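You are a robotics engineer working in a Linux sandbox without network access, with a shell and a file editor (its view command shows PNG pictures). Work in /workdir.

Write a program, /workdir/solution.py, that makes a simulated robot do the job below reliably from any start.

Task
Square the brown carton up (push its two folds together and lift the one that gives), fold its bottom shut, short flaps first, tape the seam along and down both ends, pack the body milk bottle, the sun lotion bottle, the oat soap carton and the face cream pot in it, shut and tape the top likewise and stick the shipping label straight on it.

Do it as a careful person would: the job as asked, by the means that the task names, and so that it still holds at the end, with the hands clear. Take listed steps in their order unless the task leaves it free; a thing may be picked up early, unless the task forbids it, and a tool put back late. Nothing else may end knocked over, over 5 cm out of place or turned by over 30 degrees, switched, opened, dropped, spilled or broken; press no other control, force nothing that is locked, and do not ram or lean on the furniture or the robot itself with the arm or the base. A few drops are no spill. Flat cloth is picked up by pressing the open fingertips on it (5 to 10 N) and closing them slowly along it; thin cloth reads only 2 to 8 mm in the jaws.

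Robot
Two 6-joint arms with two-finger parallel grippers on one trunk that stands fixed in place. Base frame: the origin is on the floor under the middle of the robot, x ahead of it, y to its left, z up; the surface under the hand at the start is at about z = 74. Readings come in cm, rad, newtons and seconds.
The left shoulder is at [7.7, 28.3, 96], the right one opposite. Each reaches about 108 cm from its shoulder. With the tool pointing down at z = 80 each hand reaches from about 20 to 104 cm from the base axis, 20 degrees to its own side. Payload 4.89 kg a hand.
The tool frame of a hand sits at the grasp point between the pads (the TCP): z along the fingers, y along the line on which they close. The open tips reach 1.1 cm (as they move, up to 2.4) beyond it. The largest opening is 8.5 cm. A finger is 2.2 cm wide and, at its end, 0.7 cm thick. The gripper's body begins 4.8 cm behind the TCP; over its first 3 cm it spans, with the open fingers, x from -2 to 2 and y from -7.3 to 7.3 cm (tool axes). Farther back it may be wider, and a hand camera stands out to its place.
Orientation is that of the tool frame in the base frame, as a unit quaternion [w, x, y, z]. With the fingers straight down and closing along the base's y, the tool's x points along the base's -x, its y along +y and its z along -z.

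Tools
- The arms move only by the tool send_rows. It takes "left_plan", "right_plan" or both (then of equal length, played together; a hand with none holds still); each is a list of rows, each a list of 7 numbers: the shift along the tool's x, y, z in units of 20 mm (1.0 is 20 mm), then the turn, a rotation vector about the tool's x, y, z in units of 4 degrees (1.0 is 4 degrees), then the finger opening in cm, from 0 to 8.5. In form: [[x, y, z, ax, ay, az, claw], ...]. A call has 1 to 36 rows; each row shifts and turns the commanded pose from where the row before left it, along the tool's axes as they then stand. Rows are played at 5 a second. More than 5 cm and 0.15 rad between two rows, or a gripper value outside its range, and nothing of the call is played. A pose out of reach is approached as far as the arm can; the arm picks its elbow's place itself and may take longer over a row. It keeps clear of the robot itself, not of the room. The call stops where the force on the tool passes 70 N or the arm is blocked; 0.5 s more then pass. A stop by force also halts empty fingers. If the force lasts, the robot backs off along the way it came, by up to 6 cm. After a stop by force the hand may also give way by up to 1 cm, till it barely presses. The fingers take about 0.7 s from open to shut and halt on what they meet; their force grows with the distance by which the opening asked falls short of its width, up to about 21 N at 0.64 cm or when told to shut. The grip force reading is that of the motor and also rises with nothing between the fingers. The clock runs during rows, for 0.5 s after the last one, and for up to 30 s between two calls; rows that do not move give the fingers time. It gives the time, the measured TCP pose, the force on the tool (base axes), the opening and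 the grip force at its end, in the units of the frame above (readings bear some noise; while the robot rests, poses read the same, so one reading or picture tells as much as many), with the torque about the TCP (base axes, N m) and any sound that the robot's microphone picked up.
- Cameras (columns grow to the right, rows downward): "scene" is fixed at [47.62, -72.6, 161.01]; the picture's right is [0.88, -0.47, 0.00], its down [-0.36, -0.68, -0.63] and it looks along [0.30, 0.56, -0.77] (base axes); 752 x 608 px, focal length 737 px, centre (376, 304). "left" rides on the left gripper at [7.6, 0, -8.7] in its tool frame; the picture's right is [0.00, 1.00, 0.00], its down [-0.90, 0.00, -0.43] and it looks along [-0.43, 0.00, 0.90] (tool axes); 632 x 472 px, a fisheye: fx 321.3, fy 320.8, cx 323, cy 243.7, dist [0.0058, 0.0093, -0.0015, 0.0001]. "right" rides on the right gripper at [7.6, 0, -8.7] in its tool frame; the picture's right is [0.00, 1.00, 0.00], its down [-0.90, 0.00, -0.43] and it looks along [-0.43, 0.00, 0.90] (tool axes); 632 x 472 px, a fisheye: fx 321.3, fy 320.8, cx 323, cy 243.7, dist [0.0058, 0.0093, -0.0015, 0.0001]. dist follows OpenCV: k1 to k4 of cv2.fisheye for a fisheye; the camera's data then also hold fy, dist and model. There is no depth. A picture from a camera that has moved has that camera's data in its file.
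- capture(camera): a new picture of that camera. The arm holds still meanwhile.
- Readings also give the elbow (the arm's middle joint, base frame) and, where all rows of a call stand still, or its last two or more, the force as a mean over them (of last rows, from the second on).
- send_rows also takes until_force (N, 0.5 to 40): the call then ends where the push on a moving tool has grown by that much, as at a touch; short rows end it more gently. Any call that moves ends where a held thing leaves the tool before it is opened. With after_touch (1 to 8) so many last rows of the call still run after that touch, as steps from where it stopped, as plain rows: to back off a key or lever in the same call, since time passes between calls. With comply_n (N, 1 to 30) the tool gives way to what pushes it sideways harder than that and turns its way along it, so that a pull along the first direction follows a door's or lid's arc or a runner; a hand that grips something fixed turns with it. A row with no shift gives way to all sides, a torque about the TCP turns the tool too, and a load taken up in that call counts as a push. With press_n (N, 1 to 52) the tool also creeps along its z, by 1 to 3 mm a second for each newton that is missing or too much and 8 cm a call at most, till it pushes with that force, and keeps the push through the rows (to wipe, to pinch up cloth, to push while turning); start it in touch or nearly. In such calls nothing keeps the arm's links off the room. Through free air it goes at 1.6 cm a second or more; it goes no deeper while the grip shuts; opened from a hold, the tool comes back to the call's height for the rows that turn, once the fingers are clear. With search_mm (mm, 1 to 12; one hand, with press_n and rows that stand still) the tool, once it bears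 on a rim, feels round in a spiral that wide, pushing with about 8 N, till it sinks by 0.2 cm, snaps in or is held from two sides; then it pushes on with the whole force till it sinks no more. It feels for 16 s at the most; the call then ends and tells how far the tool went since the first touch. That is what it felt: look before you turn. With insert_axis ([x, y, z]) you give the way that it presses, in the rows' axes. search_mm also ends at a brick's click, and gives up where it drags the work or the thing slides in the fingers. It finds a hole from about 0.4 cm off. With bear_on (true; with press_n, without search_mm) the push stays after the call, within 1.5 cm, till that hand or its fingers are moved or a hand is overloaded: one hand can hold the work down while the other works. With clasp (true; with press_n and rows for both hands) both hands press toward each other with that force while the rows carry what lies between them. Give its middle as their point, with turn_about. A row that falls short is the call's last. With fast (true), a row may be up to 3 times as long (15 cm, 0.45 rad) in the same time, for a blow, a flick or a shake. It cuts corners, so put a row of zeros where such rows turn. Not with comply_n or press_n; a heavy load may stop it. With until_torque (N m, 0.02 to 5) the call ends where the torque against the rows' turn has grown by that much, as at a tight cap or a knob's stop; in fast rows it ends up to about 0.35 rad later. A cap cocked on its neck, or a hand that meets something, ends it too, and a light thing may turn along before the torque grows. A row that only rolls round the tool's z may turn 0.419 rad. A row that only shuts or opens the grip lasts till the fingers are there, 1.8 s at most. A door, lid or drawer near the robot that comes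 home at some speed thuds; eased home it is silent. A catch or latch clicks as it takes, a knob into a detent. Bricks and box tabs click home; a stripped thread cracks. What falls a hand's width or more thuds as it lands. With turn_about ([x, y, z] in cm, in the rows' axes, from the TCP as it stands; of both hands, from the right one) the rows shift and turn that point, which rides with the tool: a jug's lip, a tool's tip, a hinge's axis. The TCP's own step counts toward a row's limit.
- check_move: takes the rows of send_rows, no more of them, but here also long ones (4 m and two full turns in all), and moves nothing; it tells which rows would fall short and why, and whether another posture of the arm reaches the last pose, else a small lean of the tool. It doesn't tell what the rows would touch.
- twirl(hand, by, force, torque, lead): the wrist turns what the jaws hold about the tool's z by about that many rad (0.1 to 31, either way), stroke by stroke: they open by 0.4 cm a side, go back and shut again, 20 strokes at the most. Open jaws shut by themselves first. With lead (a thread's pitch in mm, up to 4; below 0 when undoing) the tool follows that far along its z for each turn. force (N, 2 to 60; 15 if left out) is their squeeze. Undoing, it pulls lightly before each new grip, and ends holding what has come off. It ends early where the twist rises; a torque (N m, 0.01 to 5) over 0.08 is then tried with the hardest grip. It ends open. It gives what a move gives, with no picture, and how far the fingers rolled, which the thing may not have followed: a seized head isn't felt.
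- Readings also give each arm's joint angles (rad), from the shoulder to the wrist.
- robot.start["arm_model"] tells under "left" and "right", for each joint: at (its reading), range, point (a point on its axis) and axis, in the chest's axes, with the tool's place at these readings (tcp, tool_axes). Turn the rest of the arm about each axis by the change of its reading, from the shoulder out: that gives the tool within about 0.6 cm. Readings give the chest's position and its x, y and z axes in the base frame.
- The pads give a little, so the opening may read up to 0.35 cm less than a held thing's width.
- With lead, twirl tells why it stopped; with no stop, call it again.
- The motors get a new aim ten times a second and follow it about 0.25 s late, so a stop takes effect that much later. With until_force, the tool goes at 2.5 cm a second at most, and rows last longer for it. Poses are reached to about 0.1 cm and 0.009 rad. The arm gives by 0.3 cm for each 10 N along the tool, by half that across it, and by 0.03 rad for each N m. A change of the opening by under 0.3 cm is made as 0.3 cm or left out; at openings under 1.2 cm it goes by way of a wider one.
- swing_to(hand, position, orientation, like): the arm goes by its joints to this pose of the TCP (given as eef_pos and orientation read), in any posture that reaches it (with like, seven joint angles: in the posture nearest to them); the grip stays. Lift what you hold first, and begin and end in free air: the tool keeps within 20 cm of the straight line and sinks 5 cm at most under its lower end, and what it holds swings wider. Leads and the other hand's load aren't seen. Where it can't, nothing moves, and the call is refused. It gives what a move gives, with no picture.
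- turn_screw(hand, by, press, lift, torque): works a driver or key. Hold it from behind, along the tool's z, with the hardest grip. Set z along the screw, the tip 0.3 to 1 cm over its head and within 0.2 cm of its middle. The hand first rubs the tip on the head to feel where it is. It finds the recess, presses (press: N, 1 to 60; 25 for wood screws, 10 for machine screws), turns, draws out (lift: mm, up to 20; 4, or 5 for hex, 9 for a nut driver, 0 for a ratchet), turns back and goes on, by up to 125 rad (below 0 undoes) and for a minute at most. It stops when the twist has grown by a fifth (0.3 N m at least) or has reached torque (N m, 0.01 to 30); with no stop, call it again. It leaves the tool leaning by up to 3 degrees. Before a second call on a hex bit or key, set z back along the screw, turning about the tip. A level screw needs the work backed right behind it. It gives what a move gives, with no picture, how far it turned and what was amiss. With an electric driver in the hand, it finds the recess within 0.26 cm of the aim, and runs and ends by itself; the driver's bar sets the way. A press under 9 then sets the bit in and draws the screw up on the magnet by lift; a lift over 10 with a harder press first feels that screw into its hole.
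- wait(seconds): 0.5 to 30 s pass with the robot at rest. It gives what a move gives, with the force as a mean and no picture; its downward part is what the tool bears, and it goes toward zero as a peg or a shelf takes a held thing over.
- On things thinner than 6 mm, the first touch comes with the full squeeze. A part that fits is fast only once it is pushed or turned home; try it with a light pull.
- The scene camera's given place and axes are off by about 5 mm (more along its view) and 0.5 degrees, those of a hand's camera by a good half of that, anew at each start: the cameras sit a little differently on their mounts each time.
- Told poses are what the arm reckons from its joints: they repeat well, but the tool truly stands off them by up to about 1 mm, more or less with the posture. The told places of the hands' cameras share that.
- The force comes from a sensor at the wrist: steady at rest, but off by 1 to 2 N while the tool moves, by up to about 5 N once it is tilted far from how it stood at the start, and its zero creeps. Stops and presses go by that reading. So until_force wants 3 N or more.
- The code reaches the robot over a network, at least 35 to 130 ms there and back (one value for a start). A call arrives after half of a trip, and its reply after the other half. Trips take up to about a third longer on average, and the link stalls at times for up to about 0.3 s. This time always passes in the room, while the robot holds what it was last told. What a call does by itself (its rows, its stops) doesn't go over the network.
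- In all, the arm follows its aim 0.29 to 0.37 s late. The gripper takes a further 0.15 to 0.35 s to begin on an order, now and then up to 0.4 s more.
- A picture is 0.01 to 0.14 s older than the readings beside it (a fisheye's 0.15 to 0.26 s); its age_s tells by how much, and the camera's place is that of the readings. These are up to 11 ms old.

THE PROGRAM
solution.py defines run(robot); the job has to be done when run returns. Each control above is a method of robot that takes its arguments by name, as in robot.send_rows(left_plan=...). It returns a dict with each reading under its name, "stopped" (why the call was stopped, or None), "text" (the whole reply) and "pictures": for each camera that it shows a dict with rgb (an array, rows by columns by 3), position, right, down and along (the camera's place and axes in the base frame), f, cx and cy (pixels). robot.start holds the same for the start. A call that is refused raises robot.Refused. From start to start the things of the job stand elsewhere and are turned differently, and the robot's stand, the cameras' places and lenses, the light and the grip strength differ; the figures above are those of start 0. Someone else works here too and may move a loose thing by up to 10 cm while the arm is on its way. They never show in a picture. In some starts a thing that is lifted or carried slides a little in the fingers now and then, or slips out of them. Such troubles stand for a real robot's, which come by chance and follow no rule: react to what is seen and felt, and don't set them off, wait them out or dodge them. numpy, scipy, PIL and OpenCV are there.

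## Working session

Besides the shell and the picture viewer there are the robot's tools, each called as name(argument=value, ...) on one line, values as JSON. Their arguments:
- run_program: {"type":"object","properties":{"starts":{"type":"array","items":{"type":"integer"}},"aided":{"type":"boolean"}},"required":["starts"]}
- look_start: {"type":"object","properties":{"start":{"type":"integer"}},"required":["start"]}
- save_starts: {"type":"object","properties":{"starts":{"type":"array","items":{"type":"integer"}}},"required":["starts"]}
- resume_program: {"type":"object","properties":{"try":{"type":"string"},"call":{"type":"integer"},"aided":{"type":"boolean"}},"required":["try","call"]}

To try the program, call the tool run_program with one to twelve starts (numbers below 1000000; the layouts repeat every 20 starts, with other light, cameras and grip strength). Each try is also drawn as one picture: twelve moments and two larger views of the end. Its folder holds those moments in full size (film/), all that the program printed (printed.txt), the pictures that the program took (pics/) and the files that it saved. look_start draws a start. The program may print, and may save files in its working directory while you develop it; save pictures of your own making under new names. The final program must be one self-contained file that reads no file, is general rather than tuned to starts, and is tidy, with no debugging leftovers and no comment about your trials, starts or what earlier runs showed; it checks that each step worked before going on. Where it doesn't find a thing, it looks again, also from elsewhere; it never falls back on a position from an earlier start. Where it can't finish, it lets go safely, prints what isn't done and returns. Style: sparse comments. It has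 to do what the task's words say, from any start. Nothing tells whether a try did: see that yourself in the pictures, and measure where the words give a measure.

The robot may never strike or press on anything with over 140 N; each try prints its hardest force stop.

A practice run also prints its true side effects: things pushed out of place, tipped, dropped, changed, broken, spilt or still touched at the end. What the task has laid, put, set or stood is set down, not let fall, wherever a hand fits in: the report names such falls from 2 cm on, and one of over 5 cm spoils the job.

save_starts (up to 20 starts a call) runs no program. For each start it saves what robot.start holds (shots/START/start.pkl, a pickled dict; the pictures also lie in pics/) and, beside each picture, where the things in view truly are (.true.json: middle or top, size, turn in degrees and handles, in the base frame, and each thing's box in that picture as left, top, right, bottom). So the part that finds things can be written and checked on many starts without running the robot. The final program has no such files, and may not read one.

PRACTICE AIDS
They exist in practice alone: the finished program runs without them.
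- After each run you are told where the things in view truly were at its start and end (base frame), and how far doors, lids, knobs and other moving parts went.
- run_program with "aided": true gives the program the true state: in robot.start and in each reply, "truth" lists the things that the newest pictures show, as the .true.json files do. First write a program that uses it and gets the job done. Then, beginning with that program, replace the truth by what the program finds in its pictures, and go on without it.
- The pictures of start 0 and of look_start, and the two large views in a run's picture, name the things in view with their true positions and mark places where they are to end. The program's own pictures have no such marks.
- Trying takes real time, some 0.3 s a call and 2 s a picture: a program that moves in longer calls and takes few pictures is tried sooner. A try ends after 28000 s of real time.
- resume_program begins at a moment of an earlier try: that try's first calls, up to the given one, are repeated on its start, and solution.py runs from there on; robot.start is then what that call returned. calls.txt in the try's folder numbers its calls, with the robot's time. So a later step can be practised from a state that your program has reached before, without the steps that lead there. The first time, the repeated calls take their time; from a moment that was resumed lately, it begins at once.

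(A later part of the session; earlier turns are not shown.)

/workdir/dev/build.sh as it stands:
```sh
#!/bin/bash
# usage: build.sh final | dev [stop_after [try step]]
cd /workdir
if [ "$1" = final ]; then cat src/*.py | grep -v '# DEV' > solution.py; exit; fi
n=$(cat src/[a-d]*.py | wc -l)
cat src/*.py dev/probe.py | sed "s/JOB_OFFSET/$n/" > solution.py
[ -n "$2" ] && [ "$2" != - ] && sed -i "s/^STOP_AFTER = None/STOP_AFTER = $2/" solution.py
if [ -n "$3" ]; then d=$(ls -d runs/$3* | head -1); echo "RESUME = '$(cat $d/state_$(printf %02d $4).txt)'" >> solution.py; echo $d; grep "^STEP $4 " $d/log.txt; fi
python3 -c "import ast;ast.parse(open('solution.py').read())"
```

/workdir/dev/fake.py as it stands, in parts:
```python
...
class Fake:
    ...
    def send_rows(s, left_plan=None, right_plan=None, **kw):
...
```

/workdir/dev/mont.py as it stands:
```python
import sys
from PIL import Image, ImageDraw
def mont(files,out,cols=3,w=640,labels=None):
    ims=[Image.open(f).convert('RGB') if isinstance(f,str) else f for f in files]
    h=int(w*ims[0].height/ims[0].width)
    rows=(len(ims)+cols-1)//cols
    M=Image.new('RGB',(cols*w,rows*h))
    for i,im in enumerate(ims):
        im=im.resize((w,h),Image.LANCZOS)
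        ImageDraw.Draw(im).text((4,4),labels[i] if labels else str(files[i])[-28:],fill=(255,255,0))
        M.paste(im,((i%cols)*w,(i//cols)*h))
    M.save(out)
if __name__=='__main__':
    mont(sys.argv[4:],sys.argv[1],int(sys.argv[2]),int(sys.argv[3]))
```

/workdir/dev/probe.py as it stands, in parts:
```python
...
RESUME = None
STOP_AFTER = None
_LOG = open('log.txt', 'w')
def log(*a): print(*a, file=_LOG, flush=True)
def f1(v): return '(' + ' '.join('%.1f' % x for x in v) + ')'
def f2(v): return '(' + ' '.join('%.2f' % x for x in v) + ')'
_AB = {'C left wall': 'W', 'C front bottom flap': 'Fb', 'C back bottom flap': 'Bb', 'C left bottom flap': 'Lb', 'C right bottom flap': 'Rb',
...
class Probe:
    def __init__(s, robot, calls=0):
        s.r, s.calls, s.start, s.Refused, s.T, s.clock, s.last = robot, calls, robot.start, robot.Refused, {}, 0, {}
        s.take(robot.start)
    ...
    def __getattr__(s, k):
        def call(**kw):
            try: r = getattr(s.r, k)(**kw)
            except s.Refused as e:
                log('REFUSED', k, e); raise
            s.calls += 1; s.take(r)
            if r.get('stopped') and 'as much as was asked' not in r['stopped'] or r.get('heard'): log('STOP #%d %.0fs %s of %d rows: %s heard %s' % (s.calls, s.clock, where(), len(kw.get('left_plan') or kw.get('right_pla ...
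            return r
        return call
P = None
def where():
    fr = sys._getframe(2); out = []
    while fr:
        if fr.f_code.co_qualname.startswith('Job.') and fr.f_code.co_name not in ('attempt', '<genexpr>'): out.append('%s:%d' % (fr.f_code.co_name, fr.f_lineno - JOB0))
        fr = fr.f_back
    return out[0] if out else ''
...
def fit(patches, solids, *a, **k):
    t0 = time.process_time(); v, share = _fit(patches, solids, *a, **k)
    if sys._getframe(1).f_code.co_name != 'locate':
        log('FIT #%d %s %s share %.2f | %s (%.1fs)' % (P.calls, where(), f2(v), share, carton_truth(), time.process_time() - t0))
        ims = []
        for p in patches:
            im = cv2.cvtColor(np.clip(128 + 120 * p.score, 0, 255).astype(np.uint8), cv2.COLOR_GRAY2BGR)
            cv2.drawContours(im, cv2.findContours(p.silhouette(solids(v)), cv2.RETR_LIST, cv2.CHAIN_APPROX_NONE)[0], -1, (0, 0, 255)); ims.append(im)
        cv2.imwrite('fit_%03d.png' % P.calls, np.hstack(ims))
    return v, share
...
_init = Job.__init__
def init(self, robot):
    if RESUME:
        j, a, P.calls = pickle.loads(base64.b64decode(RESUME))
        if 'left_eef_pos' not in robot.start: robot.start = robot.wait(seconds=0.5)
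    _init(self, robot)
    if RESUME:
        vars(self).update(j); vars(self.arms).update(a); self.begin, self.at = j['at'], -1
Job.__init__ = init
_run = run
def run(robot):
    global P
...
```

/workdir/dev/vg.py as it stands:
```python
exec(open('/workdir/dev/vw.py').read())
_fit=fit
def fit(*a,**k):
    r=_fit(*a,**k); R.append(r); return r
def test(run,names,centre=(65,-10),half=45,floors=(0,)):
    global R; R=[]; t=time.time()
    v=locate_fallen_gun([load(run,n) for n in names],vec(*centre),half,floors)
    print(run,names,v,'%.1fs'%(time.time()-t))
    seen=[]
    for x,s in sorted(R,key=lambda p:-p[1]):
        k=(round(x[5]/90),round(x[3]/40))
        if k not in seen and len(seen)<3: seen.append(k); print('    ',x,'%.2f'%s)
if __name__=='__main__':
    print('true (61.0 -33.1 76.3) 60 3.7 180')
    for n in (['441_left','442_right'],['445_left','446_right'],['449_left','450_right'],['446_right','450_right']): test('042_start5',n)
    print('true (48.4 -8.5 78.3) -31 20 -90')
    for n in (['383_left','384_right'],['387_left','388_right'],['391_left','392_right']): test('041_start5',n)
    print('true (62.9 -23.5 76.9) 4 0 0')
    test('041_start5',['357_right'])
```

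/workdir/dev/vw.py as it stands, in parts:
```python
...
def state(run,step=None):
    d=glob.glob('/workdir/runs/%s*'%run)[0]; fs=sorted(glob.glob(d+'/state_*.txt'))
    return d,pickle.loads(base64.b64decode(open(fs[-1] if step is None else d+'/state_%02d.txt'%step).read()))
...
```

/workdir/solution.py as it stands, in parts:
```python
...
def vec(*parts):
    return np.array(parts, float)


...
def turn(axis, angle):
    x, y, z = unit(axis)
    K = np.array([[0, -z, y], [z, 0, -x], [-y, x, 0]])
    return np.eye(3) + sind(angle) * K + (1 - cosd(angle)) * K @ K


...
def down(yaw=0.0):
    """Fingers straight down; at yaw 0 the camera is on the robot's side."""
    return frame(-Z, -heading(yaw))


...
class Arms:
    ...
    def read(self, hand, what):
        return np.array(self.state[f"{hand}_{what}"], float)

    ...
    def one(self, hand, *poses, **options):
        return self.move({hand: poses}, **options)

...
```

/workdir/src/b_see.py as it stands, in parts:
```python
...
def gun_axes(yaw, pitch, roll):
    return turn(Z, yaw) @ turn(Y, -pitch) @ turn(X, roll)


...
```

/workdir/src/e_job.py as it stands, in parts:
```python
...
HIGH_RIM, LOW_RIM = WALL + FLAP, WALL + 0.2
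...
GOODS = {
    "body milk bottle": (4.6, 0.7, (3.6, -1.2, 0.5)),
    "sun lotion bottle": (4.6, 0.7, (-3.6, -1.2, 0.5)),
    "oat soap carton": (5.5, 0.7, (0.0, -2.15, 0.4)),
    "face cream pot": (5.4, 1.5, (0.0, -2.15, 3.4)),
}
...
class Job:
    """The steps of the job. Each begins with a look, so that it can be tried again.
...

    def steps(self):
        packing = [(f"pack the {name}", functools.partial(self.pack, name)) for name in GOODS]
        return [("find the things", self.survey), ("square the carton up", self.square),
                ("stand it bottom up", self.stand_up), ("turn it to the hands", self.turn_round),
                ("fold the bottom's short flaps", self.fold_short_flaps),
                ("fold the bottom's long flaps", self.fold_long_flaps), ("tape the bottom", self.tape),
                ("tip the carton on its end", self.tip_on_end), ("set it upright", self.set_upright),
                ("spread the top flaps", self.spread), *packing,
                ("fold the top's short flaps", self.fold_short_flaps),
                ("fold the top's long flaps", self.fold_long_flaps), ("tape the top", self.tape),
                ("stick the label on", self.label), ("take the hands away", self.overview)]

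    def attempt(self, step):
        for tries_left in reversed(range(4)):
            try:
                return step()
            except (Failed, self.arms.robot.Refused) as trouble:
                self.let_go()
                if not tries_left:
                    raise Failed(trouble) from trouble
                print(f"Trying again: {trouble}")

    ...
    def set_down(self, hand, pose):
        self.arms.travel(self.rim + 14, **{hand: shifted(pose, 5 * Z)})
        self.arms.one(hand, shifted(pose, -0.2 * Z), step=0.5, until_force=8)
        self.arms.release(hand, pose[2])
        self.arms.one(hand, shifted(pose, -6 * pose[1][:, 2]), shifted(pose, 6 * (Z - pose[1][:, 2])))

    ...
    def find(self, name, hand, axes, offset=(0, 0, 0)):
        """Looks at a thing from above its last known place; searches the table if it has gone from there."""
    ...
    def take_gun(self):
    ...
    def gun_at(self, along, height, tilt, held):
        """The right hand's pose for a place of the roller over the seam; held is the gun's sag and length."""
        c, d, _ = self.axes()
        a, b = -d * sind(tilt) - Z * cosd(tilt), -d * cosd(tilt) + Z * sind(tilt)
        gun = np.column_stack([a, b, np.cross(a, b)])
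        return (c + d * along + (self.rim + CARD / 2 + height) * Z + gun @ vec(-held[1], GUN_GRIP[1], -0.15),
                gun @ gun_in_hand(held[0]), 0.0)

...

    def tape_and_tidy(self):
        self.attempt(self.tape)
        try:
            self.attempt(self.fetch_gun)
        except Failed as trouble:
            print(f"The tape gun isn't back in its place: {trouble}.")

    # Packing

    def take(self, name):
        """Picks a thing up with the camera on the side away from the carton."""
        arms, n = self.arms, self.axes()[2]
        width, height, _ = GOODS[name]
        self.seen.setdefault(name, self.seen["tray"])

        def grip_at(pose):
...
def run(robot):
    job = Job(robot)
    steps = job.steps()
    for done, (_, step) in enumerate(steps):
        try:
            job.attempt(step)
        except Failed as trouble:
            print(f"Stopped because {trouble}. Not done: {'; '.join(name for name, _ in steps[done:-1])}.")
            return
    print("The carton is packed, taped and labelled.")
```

```bash
cd /workdir && python3 - <<'E'
p='src/e_job.py'; s=open(p).read()
a=s.index("    def tape_and_tidy"); b=s.index("    # Packing")
s=s[:a]+s[b:]
a=s.index("    def steps(self):"); b=s.index("    def attempt(")
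s=s[:a]+'''    def steps(self):
        def shutting(end):
            return [(f"fold the {end}'s short flaps", self.fold_short_flaps),
                    (f"fold the {end}'s long flaps", self.fold_long_flaps),
                    (f"tape the {end}", self.tape), ("put the tape gun back", self.fetch_gun)]

        return [("find the things", self.survey), ("square the carton up", self.square),
                ("stand it bottom up", self.stand_up), ("turn it to the hands", self.turn_round), *shutting("bottom"),
                ("tip the carton on its end", self.tip_on_end), ("set it upright", self.set_upright),
                ("spread the top flaps", self.spread),
                *((f"pack the {name}", functools.partial(self.pack, name)) for name in GOODS), *shutting("top"),
                ("stick the label on", self.label), ("take the hands away", self.overview)]

'''+s[b:]
s=s.replace('''    for done, (_, step) in enumerate(steps):
        try:
            job.attempt(step)
        except Failed as trouble:
            print(f"Stopped because {trouble}. Not done: {'; '.join(name for name, _ in steps[done:-1])}.")
            return
''','''    for done, (name, step) in enumerate(steps):
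        try:
            job.attempt(step)
        except Failed as trouble:
            print(f"Could not {name}: {trouble}.")
            if step != job.fetch_gun:
                print(f"Not done: {'; '.join(name for name, _ in steps[done:])}.")
                return
''')
open(p,'w').write(s)

p='dev/probe.py'; s=open(p).read()
s=s.replace("STOP_AFTER = None\n","STOP_AFTER = None\nEXPERIMENT = None\nDROPS = {}\nSEED = 0\n",1)
s=s.replace('''        def call(**kw):
            try:''','''        def call(**kw):
            if k == 'send_rows' and DROPS and not getattr(s, 'busy_', 0) is True:
                r = dropping(s, kw)
                if r is not None: return r
            try:''')
s=s.replace("P = None\n",'''P = None; JOB = None; RNG = None; BUDGET = {}; COUNT = collections.Counter()
def dropping(s, kw):
    """Practice only: opens the fingers a little at some row of a free carry."""
    for hand in list(BUDGET):
        if hand not in JOB.arms.holding: del BUDGET[hand]
    for hand in JOB.arms.holding:
        if hand not in BUDGET:
            COUNT[hand] += 1; lifts, lo, hi = DROPS.get(hand, ((), 0, 0))
            BUDGET[hand] = int(RNG.integers(lo, hi)) if COUNT[hand] in lifts else 10 ** 6
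        rows = kw.get(hand + '_plan')
        if not rows or 'until_force' in kw or where().startswith(('roll', 'bear')): continue
        if BUDGET[hand] > len(rows): BUDGET[hand] -= len(rows); continue
        n, BUDGET[hand] = BUDGET[hand], 10 ** 6
        s.busy_ = True
        r = s.send_rows(**{k: v[:n] for k, v in kw.items()}); g = float(r[hand + '_finger_gap'])
        r = s.send_rows(**{hand + '_plan': [[0] * 6 + [min(8.5, g + 0.6)]] * 6})
        r = dict(s.send_rows(**{hand + '_plan': [[0] * 6 + [0]] * 4})); s.busy_ = False
        log('DROP #%d %s row %d of %d at %s gap %.1f' % (s.calls, where(), n, len(rows), f1(r[hand + '_eef_pos']), r[hand + '_finger_gap']))
        r['stopped'] = 'stopped in row %d: the held thing left the tool' % n
        return r
''',1)
s=s.replace("s.r, s.calls, s.start,","s.busy_ = False; s.r, s.calls, s.start,").replace("not getattr(s, 'busy_', 0) is True","not s.busy_")
s=s.replace('''    _init(self, robot)
''','''    _init(self, robot)
    global JOB, RNG
    JOB, RNG = self, np.random.default_rng([SEED, int(self.arms.state['pictures']['left']['rgb'].sum())] if 'left' in self.arms.state.get('pictures', {}) else SEED)
''')
s=s.replace("_run = run\n",'''_fallen = locate_fallen_gun
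def locate_fallen_gun(*a):
    global QUIET
    t0 = time.process_time(); QUIET = True; v = _fallen(*a); QUIET = False; g = P.T.get('red tape gun'); t = ''
    if g:
        h = np.array(g['handles'][0]); t = 'true handle %s yaw %.0f tilt %.0f z %.1f' % (f1(h), g['yaw'], g['tilt'], g['centre'][2])
        if v is not None: t += ' err' + f1(turn(Z, -v[3]) @ (v[:3] - 3.05 * gun_axes(*v[3:])[:, 0] - h))
    log('FALLEN #%d %s %s %s (%.1fs)' % (P.calls, where(), None if v is None else f1(v), t, time.process_time() - t0))
    return v
QUIET = False
_steps = Job.steps
def steps(self):
    if EXPERIMENT == 'gun':
        def drop():
            if self.gun_away: return
            self.pose, self.rim = vec(max(59, self.edge + 12), 0, 160), LOW_RIM
            self.find("tape gun", "right", down(self.seen["tape gun"][2]), (-6, 0, 0)); self.take_gun()
            self.arms.one("right", self.gun_at(-15.5, 9, 0, vec(8, 20.3))); self.set_down('right', self.taken_from['right'])
        def again(): COUNT.clear()
        return [('survey', self.survey)] + [('drop', drop), ('fetch', self.fetch_gun), ('again', again)] * 3
    return _steps(self)
Job.steps = steps
_run = run
''')
s=s.replace("if sys._getframe(1).f_code.co_name != 'locate':","if sys._getframe(1).f_code.co_name != 'locate' and not QUIET:")
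open(p,'w').write(s)
E
cat > dev/cfg.sh <<'E'
#!/bin/bash
# appends settings to the dev build
echo "$@" >> /workdir/solution.py; python3 -c "import ast;ast.parse(open('/workdir/solution.py').read())"
E
chmod +x dev/cfg.sh; OMP_NUM_THREADS=1 python3 dev/vg.py | grep -v "^  "; dev/build.sh dev && dev/cfg.sh "EXPERIMENT='gun'; DROPS={'right': ((1,), 5, 38)}"; OMP_NUM_THREADS=1 python3 dev/dry2.py 0 5 | python3 dev/filt.py
```

```text
true (61.0 -33.1 76.3) 60 3.7 180
042_start5 ['441_left', '442_right'] [ 61.   -32.96  76.32  61.88   5.54 174.12] 2.2s
042_start5 ['445_left', '446_right'] None 2.3s
042_start5 ['449_left', '450_right'] [ 61.03 -33.33  76.05  61.87   5.   174.65] 2.1s
042_start5 ['446_right', '450_right'] None 2.2s
true (48.4 -8.5 78.3) -31 20 -90
041_start5 ['383_left', '384_right'] [ 48.22  -8.81  78.73 -31.93  23.11 -88.19] 2.3s
041_start5 ['387_left', '388_right'] [ 48.3   -8.49  78.56 -31.19  21.46 -82.13] 2.4s
041_start5 ['391_left', '392_right'] [ 48.51  -8.7   78.88 -30.26  20.71 -96.95] 2.0s
true (62.9 -23.5 76.9) 4 0 0
041_start5 ['357_right'] [ 63.29 -23.54  76.61   4.22   3.24  -1.84] 0.8s
0 edge 52 place [63.5  0. ] t=832
  square the carton up: gun.r[0.1 link @173]
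5 edge 42 place [59.  0.] t=823
  tape the bottom: board.r[1.5 gun @82]
  pack the sun lotion bottle: lim.l[6.9 6 @574]
  tape the top: board.r[1.5 gun @82]
```

run_program(starts=[0,1,2,3,4,6], aided=true)

```text
start 0: the program ran to its end; ended at 439 s after 230 calls; force stops 0; side effects: none; picture: runs/043_start0/film.png
truly, at the start (base frame, cm): brown carton middle [74.5, 5.7, 74.2], turned -61.0 degrees; body milk bottle middle [78.8, 45.1, 75.7], turned -87.0 degrees; brown carton inside top [70.6, 3.5, 81.8], turned -61.0 degrees; sun lotion bottle middle [79.3, 36.7, 75.7], turned -87.0 degrees; oat soap carton middle [64.8, 44.4, 75.9], turned -87.0 degrees; face cream pot middle [65.2, 36.0, 76.4], turned -87.0 degrees; shipping label middle [73.2, -47.4, 81.5], turned -62.0 degrees; brown carton front bottom flap middle [66.8, 1.3, 74.2], turned to 0.0 degrees (shut 90.0, open 0.0); brown carton left bottom flap middle [65.4, 4.6, 74.8], turned to 0.0 degrees (shut 90.0, open 0.0); brown carton back bottom flap middle [74.1, -11.8, 75.1], turned to 0.0 degrees (shut 90.0, open 0.0); yellow kit tray middle [72.5, 40.6, 74.9], turned -87.0 degrees; brown carton right bottom flap middle [76.2, -14.6, 74.4], turned to -0.0 degrees (shut 90.0, open 0.0); brown carton left wall middle [72.8, 8.7, 74.8], turned to 2.0 degrees (shut 90.0, open 0.0); brown carton back wall middle [81.9, -7.4, 75.1], turned to 178.0 degrees (shut 90.0, open 0.0); brown carton right wall middle [83.6, -10.5, 74.4], turned to 2.0 degrees (shut 90.0, open 0.0); red tape gun middle [79.0, -26.9, 76.9], turned -9.0 degrees
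truly, at the end (base frame, cm): body milk bottle middle [78.8, 45.1, 75.7], turned -87.0 degrees; brown carton inside top [73.7, 9.9, 81.8], turned -80.0 degrees; sun lotion bottle middle [79.3, 36.7, 75.7], turned -87.0 degrees; oat soap carton middle [64.8, 44.4, 75.9], turned -87.0 degrees; face cream pot middle [65.2, 36.0, 76.4], turned -87.0 degrees; shipping label middle [73.2, -47.4, 81.5], turned -62.0 degrees; red tape gun middle [85.1, -24.5, 76.9], turned 64.0 degrees; label feeder middle [75.4, -46.2, 77.7], turned -62.0 degrees; leaflet middle [108.7, -10.6, 87.3], turned -88.0 degrees; brown carton right bottom flap middle [72.9, -9.0, 74.5], turned to 0.3 degrees (shut 90.0, open 0.0); brown carton back wall middle [80.7, -4.1, 75.1], turned to 178.0 degrees (shut 90.0, open 0.0); brown carton back bottom flap middle [71.9, -5.7, 75.1], turned to 0.0 degrees (shut 90.0, open 0.0); brown carton back top flap middle [89.4, -2.6, 75.1], turned to 0.4 degrees (shut 90.0, open 0.0)
truly, parts that move: brown carton front bottom flap turns from 90 (shut) to 0 (open) degrees: 0 at the start, 0 to 1.2 on the way, 0.9 at the end; brown carton left bottom flap turns from 90 (shut) to 0 (open) degrees: 0 at the start, -1 to 0 on the way, -0.5 at the end; brown carton back bottom flap turns from 90 (shut) to 0 (open) degrees: 0 at the start, 0 to 0.5 on the way, 0 at the end; brown carton right bottom flap turns from 90 (shut) to 0 (open) degrees: -0 at the start, -0 to 0.3 on the way, 0.3 at the end; brown carton left wall turns from 90 (shut) to 0 (open) degrees: 2 at the start, 2 to 2 on the way, 2 at the end; brown carton back wall turns from 90 (shut) to 0 (open) degrees: 178 at the start, 178 to 178 on the way, 178 at the end; brown carton right wall turns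 from 90 (shut) to 0 (open) degrees: 2 at the start, 2 to 2 on the way, 2 at the end; brown carton left top flap turns from 90 (shut) to 0 (open) degrees: 0 at the start, 0 to 0.2 on the way, 0.2 at the end
Trying again: the thing slipped out of the fingers
Trying again: the tape gun's handle isn't free
Trying again: the tape gun's handle isn't free
Trying again: the tape gun's handle isn't free
Could not fetch: the thing slipped out of the fingers.
Trying again: the thing slipped out of the fingers
Trying again: the tape gun's handle isn't free
Trying again: the tape gun's handle isn't free
Could not fetch: the tape gun's handle isn't free.
Trying again: the tape gun's handle isn't free
Trying again: the tape gun's handle isn't free
Trying again: the tape gun's handle isn't free
Could not fetch: the tape gun's handle isn't free.
The carton is packed, taped and labelled.

start 1: the program ran to its end; ended at 425 s after 214 calls; force stops 0; side effects: none; picture: runs/043_start1/film.png
truly, at the start (base frame, cm): brown carton middle [62.9, 5.1, 74.2], turned -64.0 degrees; body milk bottle middle [71.4, 31.4, 75.7], turned 138.0 degrees; brown carton inside top [58.9, 3.1, 81.8], turned -64.0 degrees; sun lotion bottle middle [65.2, 37.0, 75.7], turned 138.0 degrees; oat soap carton middle [80.8, 41.8, 75.9], turned 138.0 degrees; face cream pot middle [74.6, 47.4, 76.4], turned 138.0 degrees; shipping label middle [60.9, -48.5, 81.5], turned -78.0 degrees; brown carton back bottom flap middle [61.4, -12.3, 75.1], turned to 0.0 degrees (shut 90.0, open 0.0); brown carton back wall middle [69.4, -8.4, 75.1], turned to 178.0 degrees (shut 90.0, open 0.0); yellow kit tray middle [72.7, 39.0, 74.9], turned 138.0 degrees; red tape gun middle [66.0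, -30.6, 76.9], turned 10.0 degrees; brown carton back top flap middle [77.4, -4.5, 75.1], turned to 0.0 degrees (shut 90.0, open 0.0); brown carton front bottom flap middle [54.9, 1.2, 74.2], turned to 0.0 degrees (shut 90.0, open 0.0); brown carton left bottom flap middle [53.7, 4.5, 74.8], turned to 0.0 degrees (shut 90.0, open 0.0); brown carton left top flap middle [69.0, 11.9, 74.8], turned to 0.0 degrees (shut 90.0, open 0.0); brown carton left wall middle [61.4, 8.2, 74.8], turned to 2.0 degrees (shut 90.0, open 0.0)
truly, at the end (base frame, cm): brown carton middle [62.9, 5.1, 74.2], turned -64.0 degrees; body milk bottle middle [71.4, 31.4, 75.7], turned 138.0 degrees; brown carton inside top [58.9, 3.1, 81.8], turned -64.0 degrees; sun lotion bottle middle [65.2, 37.0, 75.7], turned 138.0 degrees; oat soap carton middle [80.8, 41.8, 75.9], turned 138.0 degrees; face cream pot middle [74.6, 47.4, 76.4], turned 138.0 degrees; shipping label middle [60.9, -49.0, 81.5], turned -74.0 degrees; red tape gun middle [63.7, -36.0, 76.9], turned 12.0 degrees; label feeder middle [63.3, -48.3, 77.7], turned -74.0 degrees; brown carton right bottom flap middle [63.3, -15.3, 74.4], turned to -0.0 degrees (shut 90.0, open 0.0); brown carton back bottom flap middle [61.4, -12.3, 75.1], turned to 0.0 degrees (shut 90.0, open 0.0)
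truly, parts that move: brown carton back bottom flap turns from 90 (shut) to 0 (open) degrees: 0 at the start, 0 to 0 on the way, 0 at the end; brown carton back wall turns from 90 (shut) to 0 (open) degrees: 178 at the start, 178 to 178 on the way, 178 at the end; brown carton back top flap turns from 90 (shut) to 0 (open) degrees: 0 at the start, 0 to 0 on the way, 0 at the end; brown carton front bottom flap turns from 90 (shut) to 0 (open) degrees: 0 at the start, 0 to 0 on the way, 0 at the end; brown carton left bottom flap turns from 90 (shut) to 0 (open) degrees: 0 at the start, 0 to 0 on the way, 0 at the end; brown carton left top flap turns from 90 (shut) to 0 (open) degrees: 0 at the start, 0 to 0 on the way, 0 at the end; brown carton left wall turns from 90 (shut) to 0 (open) degrees: 2 at the start, 2 to 2 on the way, 2 at the end; brown carton right bottom flap turns from 90 (shut) to 0 (open) degrees: -0 at the start, -0 to -0 on the way, -0 at the end
Trying again: the thing slipped out of the fingers
Trying again: the tape gun's handle isn't free
Trying again: the tape gun's handle isn't free
Trying again: the tape gun's handle isn't free
Could not fetch: the tape gun's handle isn't free.
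Trying again: the tape gun's handle isn't free
Trying again: the tape gun's handle isn't free
Trying again: the tape gun's handle isn't free
Could not fetch: the tape gun's handle isn't free.
Trying again: the tape gun's handle isn't free
Trying again: the tape gun's handle isn't free
Trying again: the tape gun's handle isn't free
Could not fetch: the tape gun's handle isn't free.
The carton is packed, taped and labelled.

start 2: the program ran to its end; ended at 225 s after 223 calls; force stops 0; side effects: tape gun on the floor; picture: runs/043_start2/film.png
truly, at the start (base frame, cm): brown carton middle [57.5, 10.9, 74.2], turned -75.0 degrees; body milk bottle middle [67.9, 41.9, 75.7], turned -153.0 degrees; brown carton inside top [53.2, 9.7, 81.8], turned -75.0 degrees; sun lotion bottle middle [60.4, 38.2, 75.7], turned -153.0 degrees; oat soap carton middle [61.6, 54.5, 75.9], turned -153.0 degrees; face cream pot middle [54.1, 50.7, 76.4], turned -153.0 degrees; shipping label middle [55.0, -43.9, 81.5], turned -92.0 degrees; brown carton back bottom flap middle [52.7, -5.9, 75.1], turned to 0.0 degrees (shut 90.0, open 0.0); brown carton back wall middle [61.3, -3.6, 75.1], turned to 178.0 degrees (shut 90.0, open 0.0); brown carton right bottom flap middle [54.0, -9.2, 74.4], turned to -0.0 degrees (shut 90.0, open 0.0); brown carton right wall middle [62.2, -7.0, 74.4], turned to 2.0 degrees (shut 90.0, open 0.0); brown carton back top flap middle [69.9, -1.3, 75.1], turned to 0.0 degrees (shut 90.0, open 0.0); brown carton right top flap middle [70.4, -4.8, 74.4], turned to -0.0 degrees (shut 90.0, open 0.0); red tape gun middle [56.3, -25.0, 76.9], turned 13.0 degrees; brown carton front bottom flap middle [48.9, 8.6, 74.2], turned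 to 0.0 degrees (shut 90.0, open 0.0); brown carton left bottom flap middle [48.4, 12.1, 74.8], turned to 0.0 degrees (shut 90.0, open 0.0)
truly, at the end (base frame, cm): body milk bottle middle [67.9, 41.9, 75.7], turned -153.0 degrees; brown carton inside top [53.2, 9.9, 81.8], turned -76.0 degrees; sun lotion bottle middle [60.4, 38.2, 75.7], turned -153.0 degrees; oat soap carton middle [61.6, 54.5, 75.9], turned -153.0 degrees; face cream pot middle [54.1, 50.7, 76.4], turned -153.0 degrees; shipping label middle [55.0, -43.9, 81.5], turned -92.0 degrees
truly, parts that move: brown carton back bottom flap turns from 90 (shut) to 0 (open) degrees: 0 at the start, 0 to 0.5 on the way, 0.5 at the end; brown carton back wall turns from 90 (shut) to 0 (open) degrees: 178 at the start, 178 to 178 on the way, 178 at the end; brown carton right bottom flap turns from 90 (shut) to 0 (open) degrees: -0 at the start, -0.1 to -0 on the way, -0.1 at the end; brown carton right wall turns from 90 (shut) to 0 (open) degrees: 2 at the start, 2 to 2 on the way, 2 at the end; brown carton back top flap turns from 90 (shut) to 0 (open) degrees: 0 at the start, 0 to 0.1 on the way, 0.1 at the end; brown carton right top flap turns from 90 (shut) to 0 (open) degrees: -0 at the start, -0 to -0 on the way, 0 at the end; brown carton front bottom flap turns from 90 (shut) to 0 (open) degrees: 0 at the start, 0 to 0.5 on the way, 0.5 at the end; brown carton left bottom flap turns from 90 (shut) to 0 (open) degrees: 0 at the start, 0 to 0 on the way, 0 at the end
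Trying again: the thing slipped out of the fingers
Trying again: I can't find the fallen tape gun
Trying again: I can't find the fallen tape gun
Trying again: I can't find the fallen tape gun
Could not fetch: I can't find the fallen tape gun.
Trying again: I can't find the fallen tape gun
Trying again: I can't find the fallen tape gun
Trying again: I can't find the fallen tape gun
Could not fetch: I can't find the fallen tape gun.
Trying again: I can't find the fallen tape gun
Trying again: I can't find the fallen tape gun
Trying again: I can't find the fallen tape gun
Could not fetch: I can't find the fallen tape gun.
The carton is packed, taped and labelled.

start 3: the program ran to its end; ended at 471 s after 292 calls; force stops 0; side effects: none; picture: runs/043_start3/film.png
truly, at the start (base frame, cm): brown carton middle [64.4, 21.7, 74.2], turned -34.0 degrees; body milk bottle middle [69.8, 50.4, 75.7], turned 83.0 degrees; brown carton inside top [62.0, 18.0, 81.8], turned -34.0 degrees; sun lotion bottle middle [70.7, 58.8, 75.7], turned 83.0 degrees; oat soap carton middle [83.7, 48.8, 75.9], turned 83.0 degrees; face cream pot middle [84.7, 57.2, 76.4], turned 83.0 degrees; shipping label middle [60.2, -33.0, 81.5], turned -95.0 degrees; red tape gun middle [65.8, -13.5, 76.9], turned 23.0 degrees; brown carton back bottom flap middle [72.0, 6.0, 75.1], turned to 0.0 degrees (shut 90.0, open 0.0); brown carton front bottom flap middle [59.5, 14.3, 74.2], turned to 0.0 degrees (shut 90.0, open 0.0); brown carton left bottom flap middle [56.8, 16.6, 74.8], turned to 0.0 degrees (shut 90.0, open 0.0); brown carton left top flap middle [66.2, 30.8, 74.8], turned to 0.0 degrees (shut 90.0, open 0.0); yellow kit tray middle [76.8, 53.9, 74.9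], turned 83.0 degrees; brown carton back wall middle [76.9, 13.4, 75.1], turned to 178.0 degrees (shut 90.0, open 0.0); brown carton left wall middle [61.5, 23.7, 74.8], turned to 2.0 degrees (shut 90.0, open 0.0); brown carton front top flap middle [69.3, 29.1, 74.2], turned to 0.0 degrees (shut 90.0, open 0.0)
truly, at the end (base frame, cm): brown carton middle [63.9, 22.6, 74.6], turned -30.0 degrees; body milk bottle middle [69.8, 50.4, 75.7], turned 83.0 degrees; brown carton inside top [61.8, 18.6, 82.2], turned -30.0 degrees; sun lotion bottle middle [70.7, 58.8, 75.7], turned 83.0 degrees; oat soap carton middle [83.7, 48.8, 75.9], turned 83.0 degrees; face cream pot middle [84.7, 57.2, 76.4], turned 83.0 degrees; shipping label middle [60.2, -33.0, 81.5], turned -95.0 degrees; red tape gun middle [85.7, -6.5, 77.1], turned 171.0 degrees; brown carton right bottom flap middle [75.6, 6.0, 74.2], turned to -0.0 degrees (shut 90.0, open 0.0); brown carton back bottom flap middle [72.3, 7.4, 74.9], turned to 0.4 degrees (shut 90.0, open 0.0); leaflet middle [105.8, 13.8, 87.3], turned -104.0 degrees; brown carton right wall middle [79.9, 13.3, 74.2], turned to 2.0 degrees (shut 90.0, open 0.0); brown carton back wall middle [76.8, 15.1, 74.9], turned to 178.0 degrees (shut 90.0, open 0.0); brown carton right top flap middle [84.1, 20.6, 74.2], turned to 0.2 degrees (shut 90.0, open 0.0); brown carton back top flap middle [81.3, 22.7, 74.9], turned to 0.0 degrees (shut 90.0, open 0.0); label feeder middle [62.7, -33.2, 77.7], turned -95.0 degrees
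truly, parts that move: brown carton back bottom flap turns from 90 (shut) to 0 (open) degrees: 0 at the start, 0 to 0.7 on the way, 0.4 at the end; brown carton front bottom flap turns from 90 (shut) to 0 (open) degrees: 0 at the start, 0 to 0.3 on the way, 0.3 at the end; brown carton left bottom flap turns from 90 (shut) to 0 (open) degrees: 0 at the start, 0 to 0 on the way, 0 at the end; brown carton left top flap turns from 90 (shut) to 0 (open) degrees: 0 at the start, 0 to 0.1 on the way, 0.1 at the end; brown carton back wall turns from 90 (shut) to 0 (open) degrees: 178 at the start, 178 to 178 on the way, 178 at the end; brown carton left wall turns from 90 (shut) to 0 (open) degrees: 2 at the start, 2 to 2 on the way, 2 at the end; brown carton front top flap turns from 90 (shut) to 0 (open) degrees: 0 at the start, 0 to 0.1 on the way, 0.1 at the end; brown carton back top flap turns from 90 (shut) to 0 (open) degrees: 0 at the start, 0 to 0 on the way, 0 at the end
Trying again: the thing slipped out of the fingers
Trying again: the arm keeps stopping
Trying again: the tape gun's handle isn't free
Trying again: the fingers closed on something else, or on nothing
Could not fetch: the tape gun's handle isn't free.
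Trying again: the arm keeps stopping
Trying again: the fingers closed on something else, or on nothing
Trying again: the tape gun's handle isn't free
Could not fetch: the fingers closed on something else, or on nothing.
Trying again: the tape gun's handle isn't free
Trying again: the fingers closed on something else, or on nothing
Trying again: the tape gun's handle isn't free
Could not fetch: the arm keeps stopping.
The carton is packed, taped and labelled.

start 4: the program ran to its end; ended at 362 s after 235 calls; force stops 0; side effects: none; picture: runs/043_start4/film.png
truly, at the start (base frame, cm): brown carton middle [62.6, 7.0, 74.2], turned -94.0 degrees; body milk bottle middle [72.1, 38.3, 75.7], turned -167.0 degrees; brown carton inside top [58.1, 7.4, 81.8], turned -94.0 degrees; sun lotion bottle middle [63.9, 36.4, 75.7], turned -167.0 degrees; oat soap carton middle [69.0, 52.0, 75.9], turned -167.0 degrees; face cream pot middle [60.8, 50.1, 76.4], turned -167.0 degrees; shipping label middle [60.1, -43.4, 81.5], turned -86.0 degrees; brown carton back bottom flap middle [52.6, -7.3, 75.1], turned to 0.0 degrees (shut 90.0, open 0.0); brown carton back wall middle [61.4, -7.9, 75.1], turned to 178.0 degrees (shut 90.0, open 0.0); yellow kit tray middle [66.5, 43.8, 74.9], turned -167.0 degrees; brown carton back top flap middle [70.3, -8.6, 75.1], turned to 0.0 degrees (shut 90.0, open 0.0); brown carton front bottom flap middle [53.7, 7.7, 74.2], turned to 0.0 degrees (shut 90.0, open 0.0); brown carton left bottom flap middle [54.4, 11.2, 74.8], turned to 0.0 degrees (shut 90.0, open 0.0); brown carton left wall middle [62.9, 10.5, 74.8], turned to 2.0 degrees (shut 90.0, open 0.0); brown carton front top flap middle [71.4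, 6.3, 74.2], turned to 0.0 degrees (shut 90.0, open 0.0); brown carton left top flap middle [71.3, 9.9, 74.8], turned to 0.0 degrees (shut 90.0, open 0.0)
truly, at the end (base frame, cm): brown carton middle [61.0, 10.4, 74.2], turned -121.0 degrees; body milk bottle middle [72.1, 38.3, 75.7], turned -167.0 degrees; brown carton inside top [57.2, 12.7, 81.8], turned -121.0 degrees; sun lotion bottle middle [63.9, 36.4, 75.7], turned -167.0 degrees; oat soap carton middle [69.0, 52.0, 75.9], turned -167.0 degrees; face cream pot middle [60.8, 50.1, 76.4], turned -167.0 degrees; shipping label middle [60.1, -43.4, 81.5], turned -86.0 degrees; red tape gun middle [82.2, -0.6, 76.7], turned -81.0 degrees; brown carton left top flap middle [70.1, 9.0, 74.8], turned to 0.3 degrees (shut 90.0, open 0.0); leaflet middle [98.6, 6.3, 87.3], turned -84.0 degrees; brown carton front top flap middle [68.6, 5.8, 74.2], turned to 0.1 degrees (shut 90.0, open 0.0); brown carton left wall middle [62.9, 13.4, 74.8], turned to 2.0 degrees (shut 90.0, open 0.0); brown carton back top flap middle [60.8, -7.0, 75.1], turned to 0.3 degrees (shut 90.0, open 0.0); brown carton left bottom flap middle [55.6, 17.8, 74.8], turned to -0.0 degrees (shut 90.0, open 0.0); brown carton back wall middle [53.2, -2.4, 75.1], turned to 178.0 degrees (shut 90.0, open 0.0); brown carton front bottom flap middle [53.4, 15.0, 74.2], turned to 0.4 degrees (shut 90.0, open 0.0)
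truly, parts that move: brown carton back bottom flap turns from 90 (shut) to 0 (open) degrees: 0 at the start, 0 to 0.1 on the way, 0.1 at the end; brown carton back wall turns from 90 (shut) to 0 (open) degrees: 178 at the start, 178 to 178 on the way, 178 at the end; brown carton back top flap turns from 90 (shut) to 0 (open) degrees: 0 at the start, 0 to 0.3 on the way, 0.3 at the end; brown carton front bottom flap turns from 90 (shut) to 0 (open) degrees: 0 at the start, 0 to 0.4 on the way, 0.4 at the end; brown carton left bottom flap turns from 90 (shut) to 0 (open) degrees: 0 at the start, 0 to 0 on the way, -0 at the end; brown carton left wall turns from 90 (shut) to 0 (open) degrees: 2 at the start, 2 to 2 on the way, 2 at the end; brown carton front top flap turns from 90 (shut) to 0 (open) degrees: 0 at the start, 0 to 0.1 on the way, 0.1 at the end; brown carton left top flap turns from 90 (shut) to 0 (open) degrees: 0 at the start, 0 to 0.3 on the way, 0.3 at the end
Trying again: the thing slipped out of the fingers
Trying again: the tape gun's handle isn't free
Trying again: the tape gun's handle isn't free
Trying again: the tape gun's handle isn't free
Could not fetch: the fingers closed on something else, or on nothing.
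Trying again: the tape gun's handle isn't free
Trying again: the tape gun's handle isn't free
Trying again: the fingers closed on something else, or on nothing
Could not fetch: the fingers closed on something else, or on nothing.
Trying again: the fingers closed on something else, or on nothing
Trying again: the fingers closed on something else, or on nothing
Trying again: the fingers closed on something else, or on nothing
Could not fetch: the fingers closed on something else, or on nothing.
The carton is packed, taped and labelled.

start 6: the program ran to its end; ended at 393 s after 253 calls; force stops 0; side effects: none; picture: runs/043_start6/film.png
truly, at the start (base frame, cm): brown carton middle [65.6, 1.6, 74.2], turned -116.0 degrees; body milk bottle middle [67.1, 38.4, 75.7], turned -2.0 degrees; brown carton inside top [61.6, 3.6, 81.8], turned -116.0 degrees; sun lotion bottle middle [75.5, 38.1, 75.7], turned -2.0 degrees; oat soap carton middle [66.7, 24.3, 75.9], turned -2.0 degrees; face cream pot middle [75.1, 24.1, 76.4], turned -2.0 degrees; shipping label middle [62.3, -50.9, 81.5], turned -83.0 degrees; brown carton back top flap middle [66.9, -15.8, 75.1], turned to 0.0 degrees (shut 90.0, open 0.0); brown carton back wall middle [58.9, -11.8, 75.1], turned to 178.0 degrees (shut 90.0, open 0.0); red tape gun middle [67.5, -32.5, 76.9], turned 14.0 degrees; brown carton back bottom flap middle [51.0, -7.9, 75.1], turned to 0.0 degrees (shut 90.0, open 0.0); yellow kit tray middle [71.1, 31.7, 74.9], turned -2.0 degrees; brown carton front top flap middle [73.5, -2.3, 74.2], turned to 0.0 degrees (shut 90.0, open 0.0); brown carton left top flap middle [74.7, 1.0, 74.8], turned to 0.0 degrees (shut 90.0, open 0.0); brown carton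 left wall middle [67.1, 4.8, 74.8], turned to 2.0 degrees (shut 90.0, open 0.0); brown carton front bottom flap middle [57.6, 5.5, 74.2], turned to 0.0 degrees (shut 90.0, open 0.0)
truly, at the end (base frame, cm): brown carton middle [60.8, 4.4, 74.2], turned -123.0 degrees; body milk bottle middle [67.1, 38.4, 75.7], turned -2.0 degrees; brown carton inside top [57.0, 6.8, 81.9], turned -123.0 degrees; sun lotion bottle middle [75.5, 38.1, 75.7], turned -2.0 degrees; oat soap carton middle [66.7, 24.3, 75.9], turned -2.0 degrees; face cream pot middle [75.1, 24.1, 76.4], turned -2.0 degrees; shipping label middle [62.3, -50.9, 81.5], turned -83.0 degrees; red tape gun middle [88.2, -6.8, 78.9], turned -95.0 degrees; leaflet middle [106.4, -6.0, 87.3], turned -105.0 degrees; brown carton left top flap middle [69.8, 2.6, 74.9], turned to -0.7 degrees (shut 90.0, open 0.0); brown carton front top flap middle [68.2, -0.5, 74.2], turned to 0.3 degrees (shut 90.0, open 0.0); brown carton left wall middle [62.7, 7.3, 74.8], turned to 2.0 degrees (shut 90.0, open 0.0); brown carton back top flap middle [59.9, -13.1, 75.1], turned to 0.6 degrees (shut 90.0, open 0.0); brown carton left bottom flap middle [55.6, 12.0, 74.8], turned to 0.1 degrees (shut 90.0, open 0.0); brown carton back wall middle [52.5, -8.2, 75.1], turned to 178.0 degrees (shut 90.0, open 0.0); brown carton front bottom flap middle [53.3, 9.2, 74.2], turned to 0.0 degrees (shut 90.0, open 0.0)
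truly, parts that move: brown carton back top flap turns from 90 (shut) to 0 (open) degrees: 0 at the start, 0 to 0.6 on the way, 0.6 at the end; brown carton back wall turns from 90 (shut) to 0 (open) degrees: 178 at the start, 178 to 178 on the way, 178 at the end; brown carton back bottom flap turns from 90 (shut) to 0 (open) degrees: 0 at the start, 0 to 0 on the way, 0 at the end; brown carton front top flap turns from 90 (shut) to 0 (open) degrees: 0 at the start, 0 to 0.3 on the way, 0.3 at the end; brown carton left top flap turns from 90 (shut) to 0 (open) degrees: 0 at the start, -0.7 to 0 on the way, -0.7 at the end; brown carton left wall turns from 90 (shut) to 0 (open) degrees: 2 at the start, 2 to 2 on the way, 2 at the end; brown carton front bottom flap turns from 90 (shut) to 0 (open) degrees: 0 at the start, 0 to 0 on the way, 0 at the end; brown carton right top flap turns from 90 (shut) to 0 (open) degrees: -0 at the start, -0.2 to -0 on the way, -0.2 at the end
Trying again: the thing slipped out of the fingers
Trying again: the fingers closed on something else, or on nothing
Trying again: the fingers closed on something else, or on nothing
Trying again: the fingers closed on something else, or on nothing
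Could not fetch: the fingers closed on something else, or on nothing.
Trying again: the fingers closed on something else, or on nothing
Trying again: the fingers closed on something else, or on nothing
Trying again: the fingers closed on something else, or on nothing
Could not fetch: the fingers closed on something else, or on nothing.
Trying again: the fingers closed on something else, or on nothing
Trying again: the fingers closed on something else, or on nothing
Trying again: the fingers closed on something else, or on nothing
Could not fetch: the fingers closed on something else, or on nothing.
The carton is packed, taped and labelled.
```

```bash
cd /workdir && for s in 0 1 2 3 4 6; do echo "== $s"; grep "DROP\|FALLEN\|FAILED" runs/043_start$s/log.txt | cut -c1-170 | head -4; done; python3 dev/mont.py /tmp/m.png 3 460 $(for s in 0 1 2 3 4 6; do n=$(grep -m1 "^FALLEN" runs/043_start$s/log.txt >/dev/null; ls runs/043_start$s/pics/*_right.png | sed -n 5p); echo $n; done)
```

```text
== 0
DROP #18  row 10 of 18 at (77.4 -15.7 106.9) gap 0.0
FALLEN #27 see_fallen_gun:407 (77.5 -4.1 78.5 -90.4 18.7 -78.5) true handle (77.3 -0.7 78.6) yaw -92 tilt 91 z 80.0 err(0.5 0.3 -1.1) (5.2s)
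FALLEN #33 see_fallen_gun:414 (77.2 -3.6 78.4 -91.2 19.6 -86.1) true handle (77.3 -0.7 78.6) yaw -92 tilt 91 z 80.0 err(0.1 -0.1 -1.2) (2.5s)
FAILED #36 grasp_gun:389: the tape gun's handle isn't free
== 1
DROP #17 take_gun:403 row 12 of 15 at (60.3 -33.2 94.0) gap 0.0
FALLEN #26 see_fallen_gun:407 (58.3 -39.2 76.9 11.8 4.2 -11.1) true handle (54.9 -39.6 76.9) yaw 12 tilt 0 z 76.9 err(0.4 -0.3 -0.3) (4.7s)
FALLEN #32 see_fallen_gun:414 (58.2 -39.0 76.4 13.2 2.1 -2.5) true handle (54.9 -39.6 76.9) yaw 12 tilt 0 z 76.9 err(0.3 -0.1 -0.6) (2.3s)
FAILED #34 grasp_gun:389: the tape gun's handle isn't free
== 2
DROP #26  row 2 of 21 at (53.2 -25.9 99.7) gap 0.0
FALLEN #35 see_fallen_gun:407 None  (0.0s)
FALLEN #39 see_fallen_gun:407 None  (0.0s)
FALLEN #43 see_fallen_gun:407 None  (0.0s)
== 3
DROP #22  row 18 of 22 at (74.0 -8.4 111.0) gap 0.0
FALLEN #31 see_fallen_gun:407 (92.0 -6.5 76.9 -185.0 1.6 -11.3)  (4.7s)
FALLEN #37 see_fallen_gun:414 (94.0 -6.0 72.4 -186.0 -3.1 -7.9) true handle (95.3 -6.7 77.3) yaw 171 tilt 6 z 77.1 err(-1.7 -0.6 -4.8) (2.3s)
FALLEN #58 see_fallen_gun:407 (91.7 -6.3 76.2 -176.9 -5.8 81.9) true handle (95.3 -6.7 77.3) yaw 171 tilt 6 z 77.1 err(0.6 -0.6 -0.7) (5.5s)
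== 4
DROP #18  row 8 of 19 at (68.7 -19.0 104.8) gap 0.0
FALLEN #27 see_fallen_gun:407 (83.0 4.8 75.7 -79.9 8.3 194.7)  (5.3s)
FALLEN #33 see_fallen_gun:414 (82.7 4.5 76.1 -77.4 -4.2 189.0) true handle (82.4 7.9 76.1) yaw -81 tilt 176 z 76.7 err(0.4 -0.4 0.3) (2.7s)
FAILED #36 grasp_gun:389: the tape gun's handle isn't free
== 6
DROP #18  row 17 of 21 at (74.0 -11.8 110.8) gap 0.0
FALLEN #27 see_fallen_gun:407 (89.1 -0.9 77.7 -91.5 18.3 -67.5) true handle (89.1 2.5 77.2) yaw -95 tilt 90 z 78.9 err(0.5 0.1 -0.4) (4.3s)
FALLEN #33 see_fallen_gun:414 (89.4 -0.8 77.1 -91.4 17.1 -71.2) true handle (89.1 2.5 77.2) yaw -95 tilt 90 z 78.9 err(0.4 0.3 -1.0) (2.7s)
FAILED #38 grasp_gun:390: the fingers closed on something else, or on nothing
```

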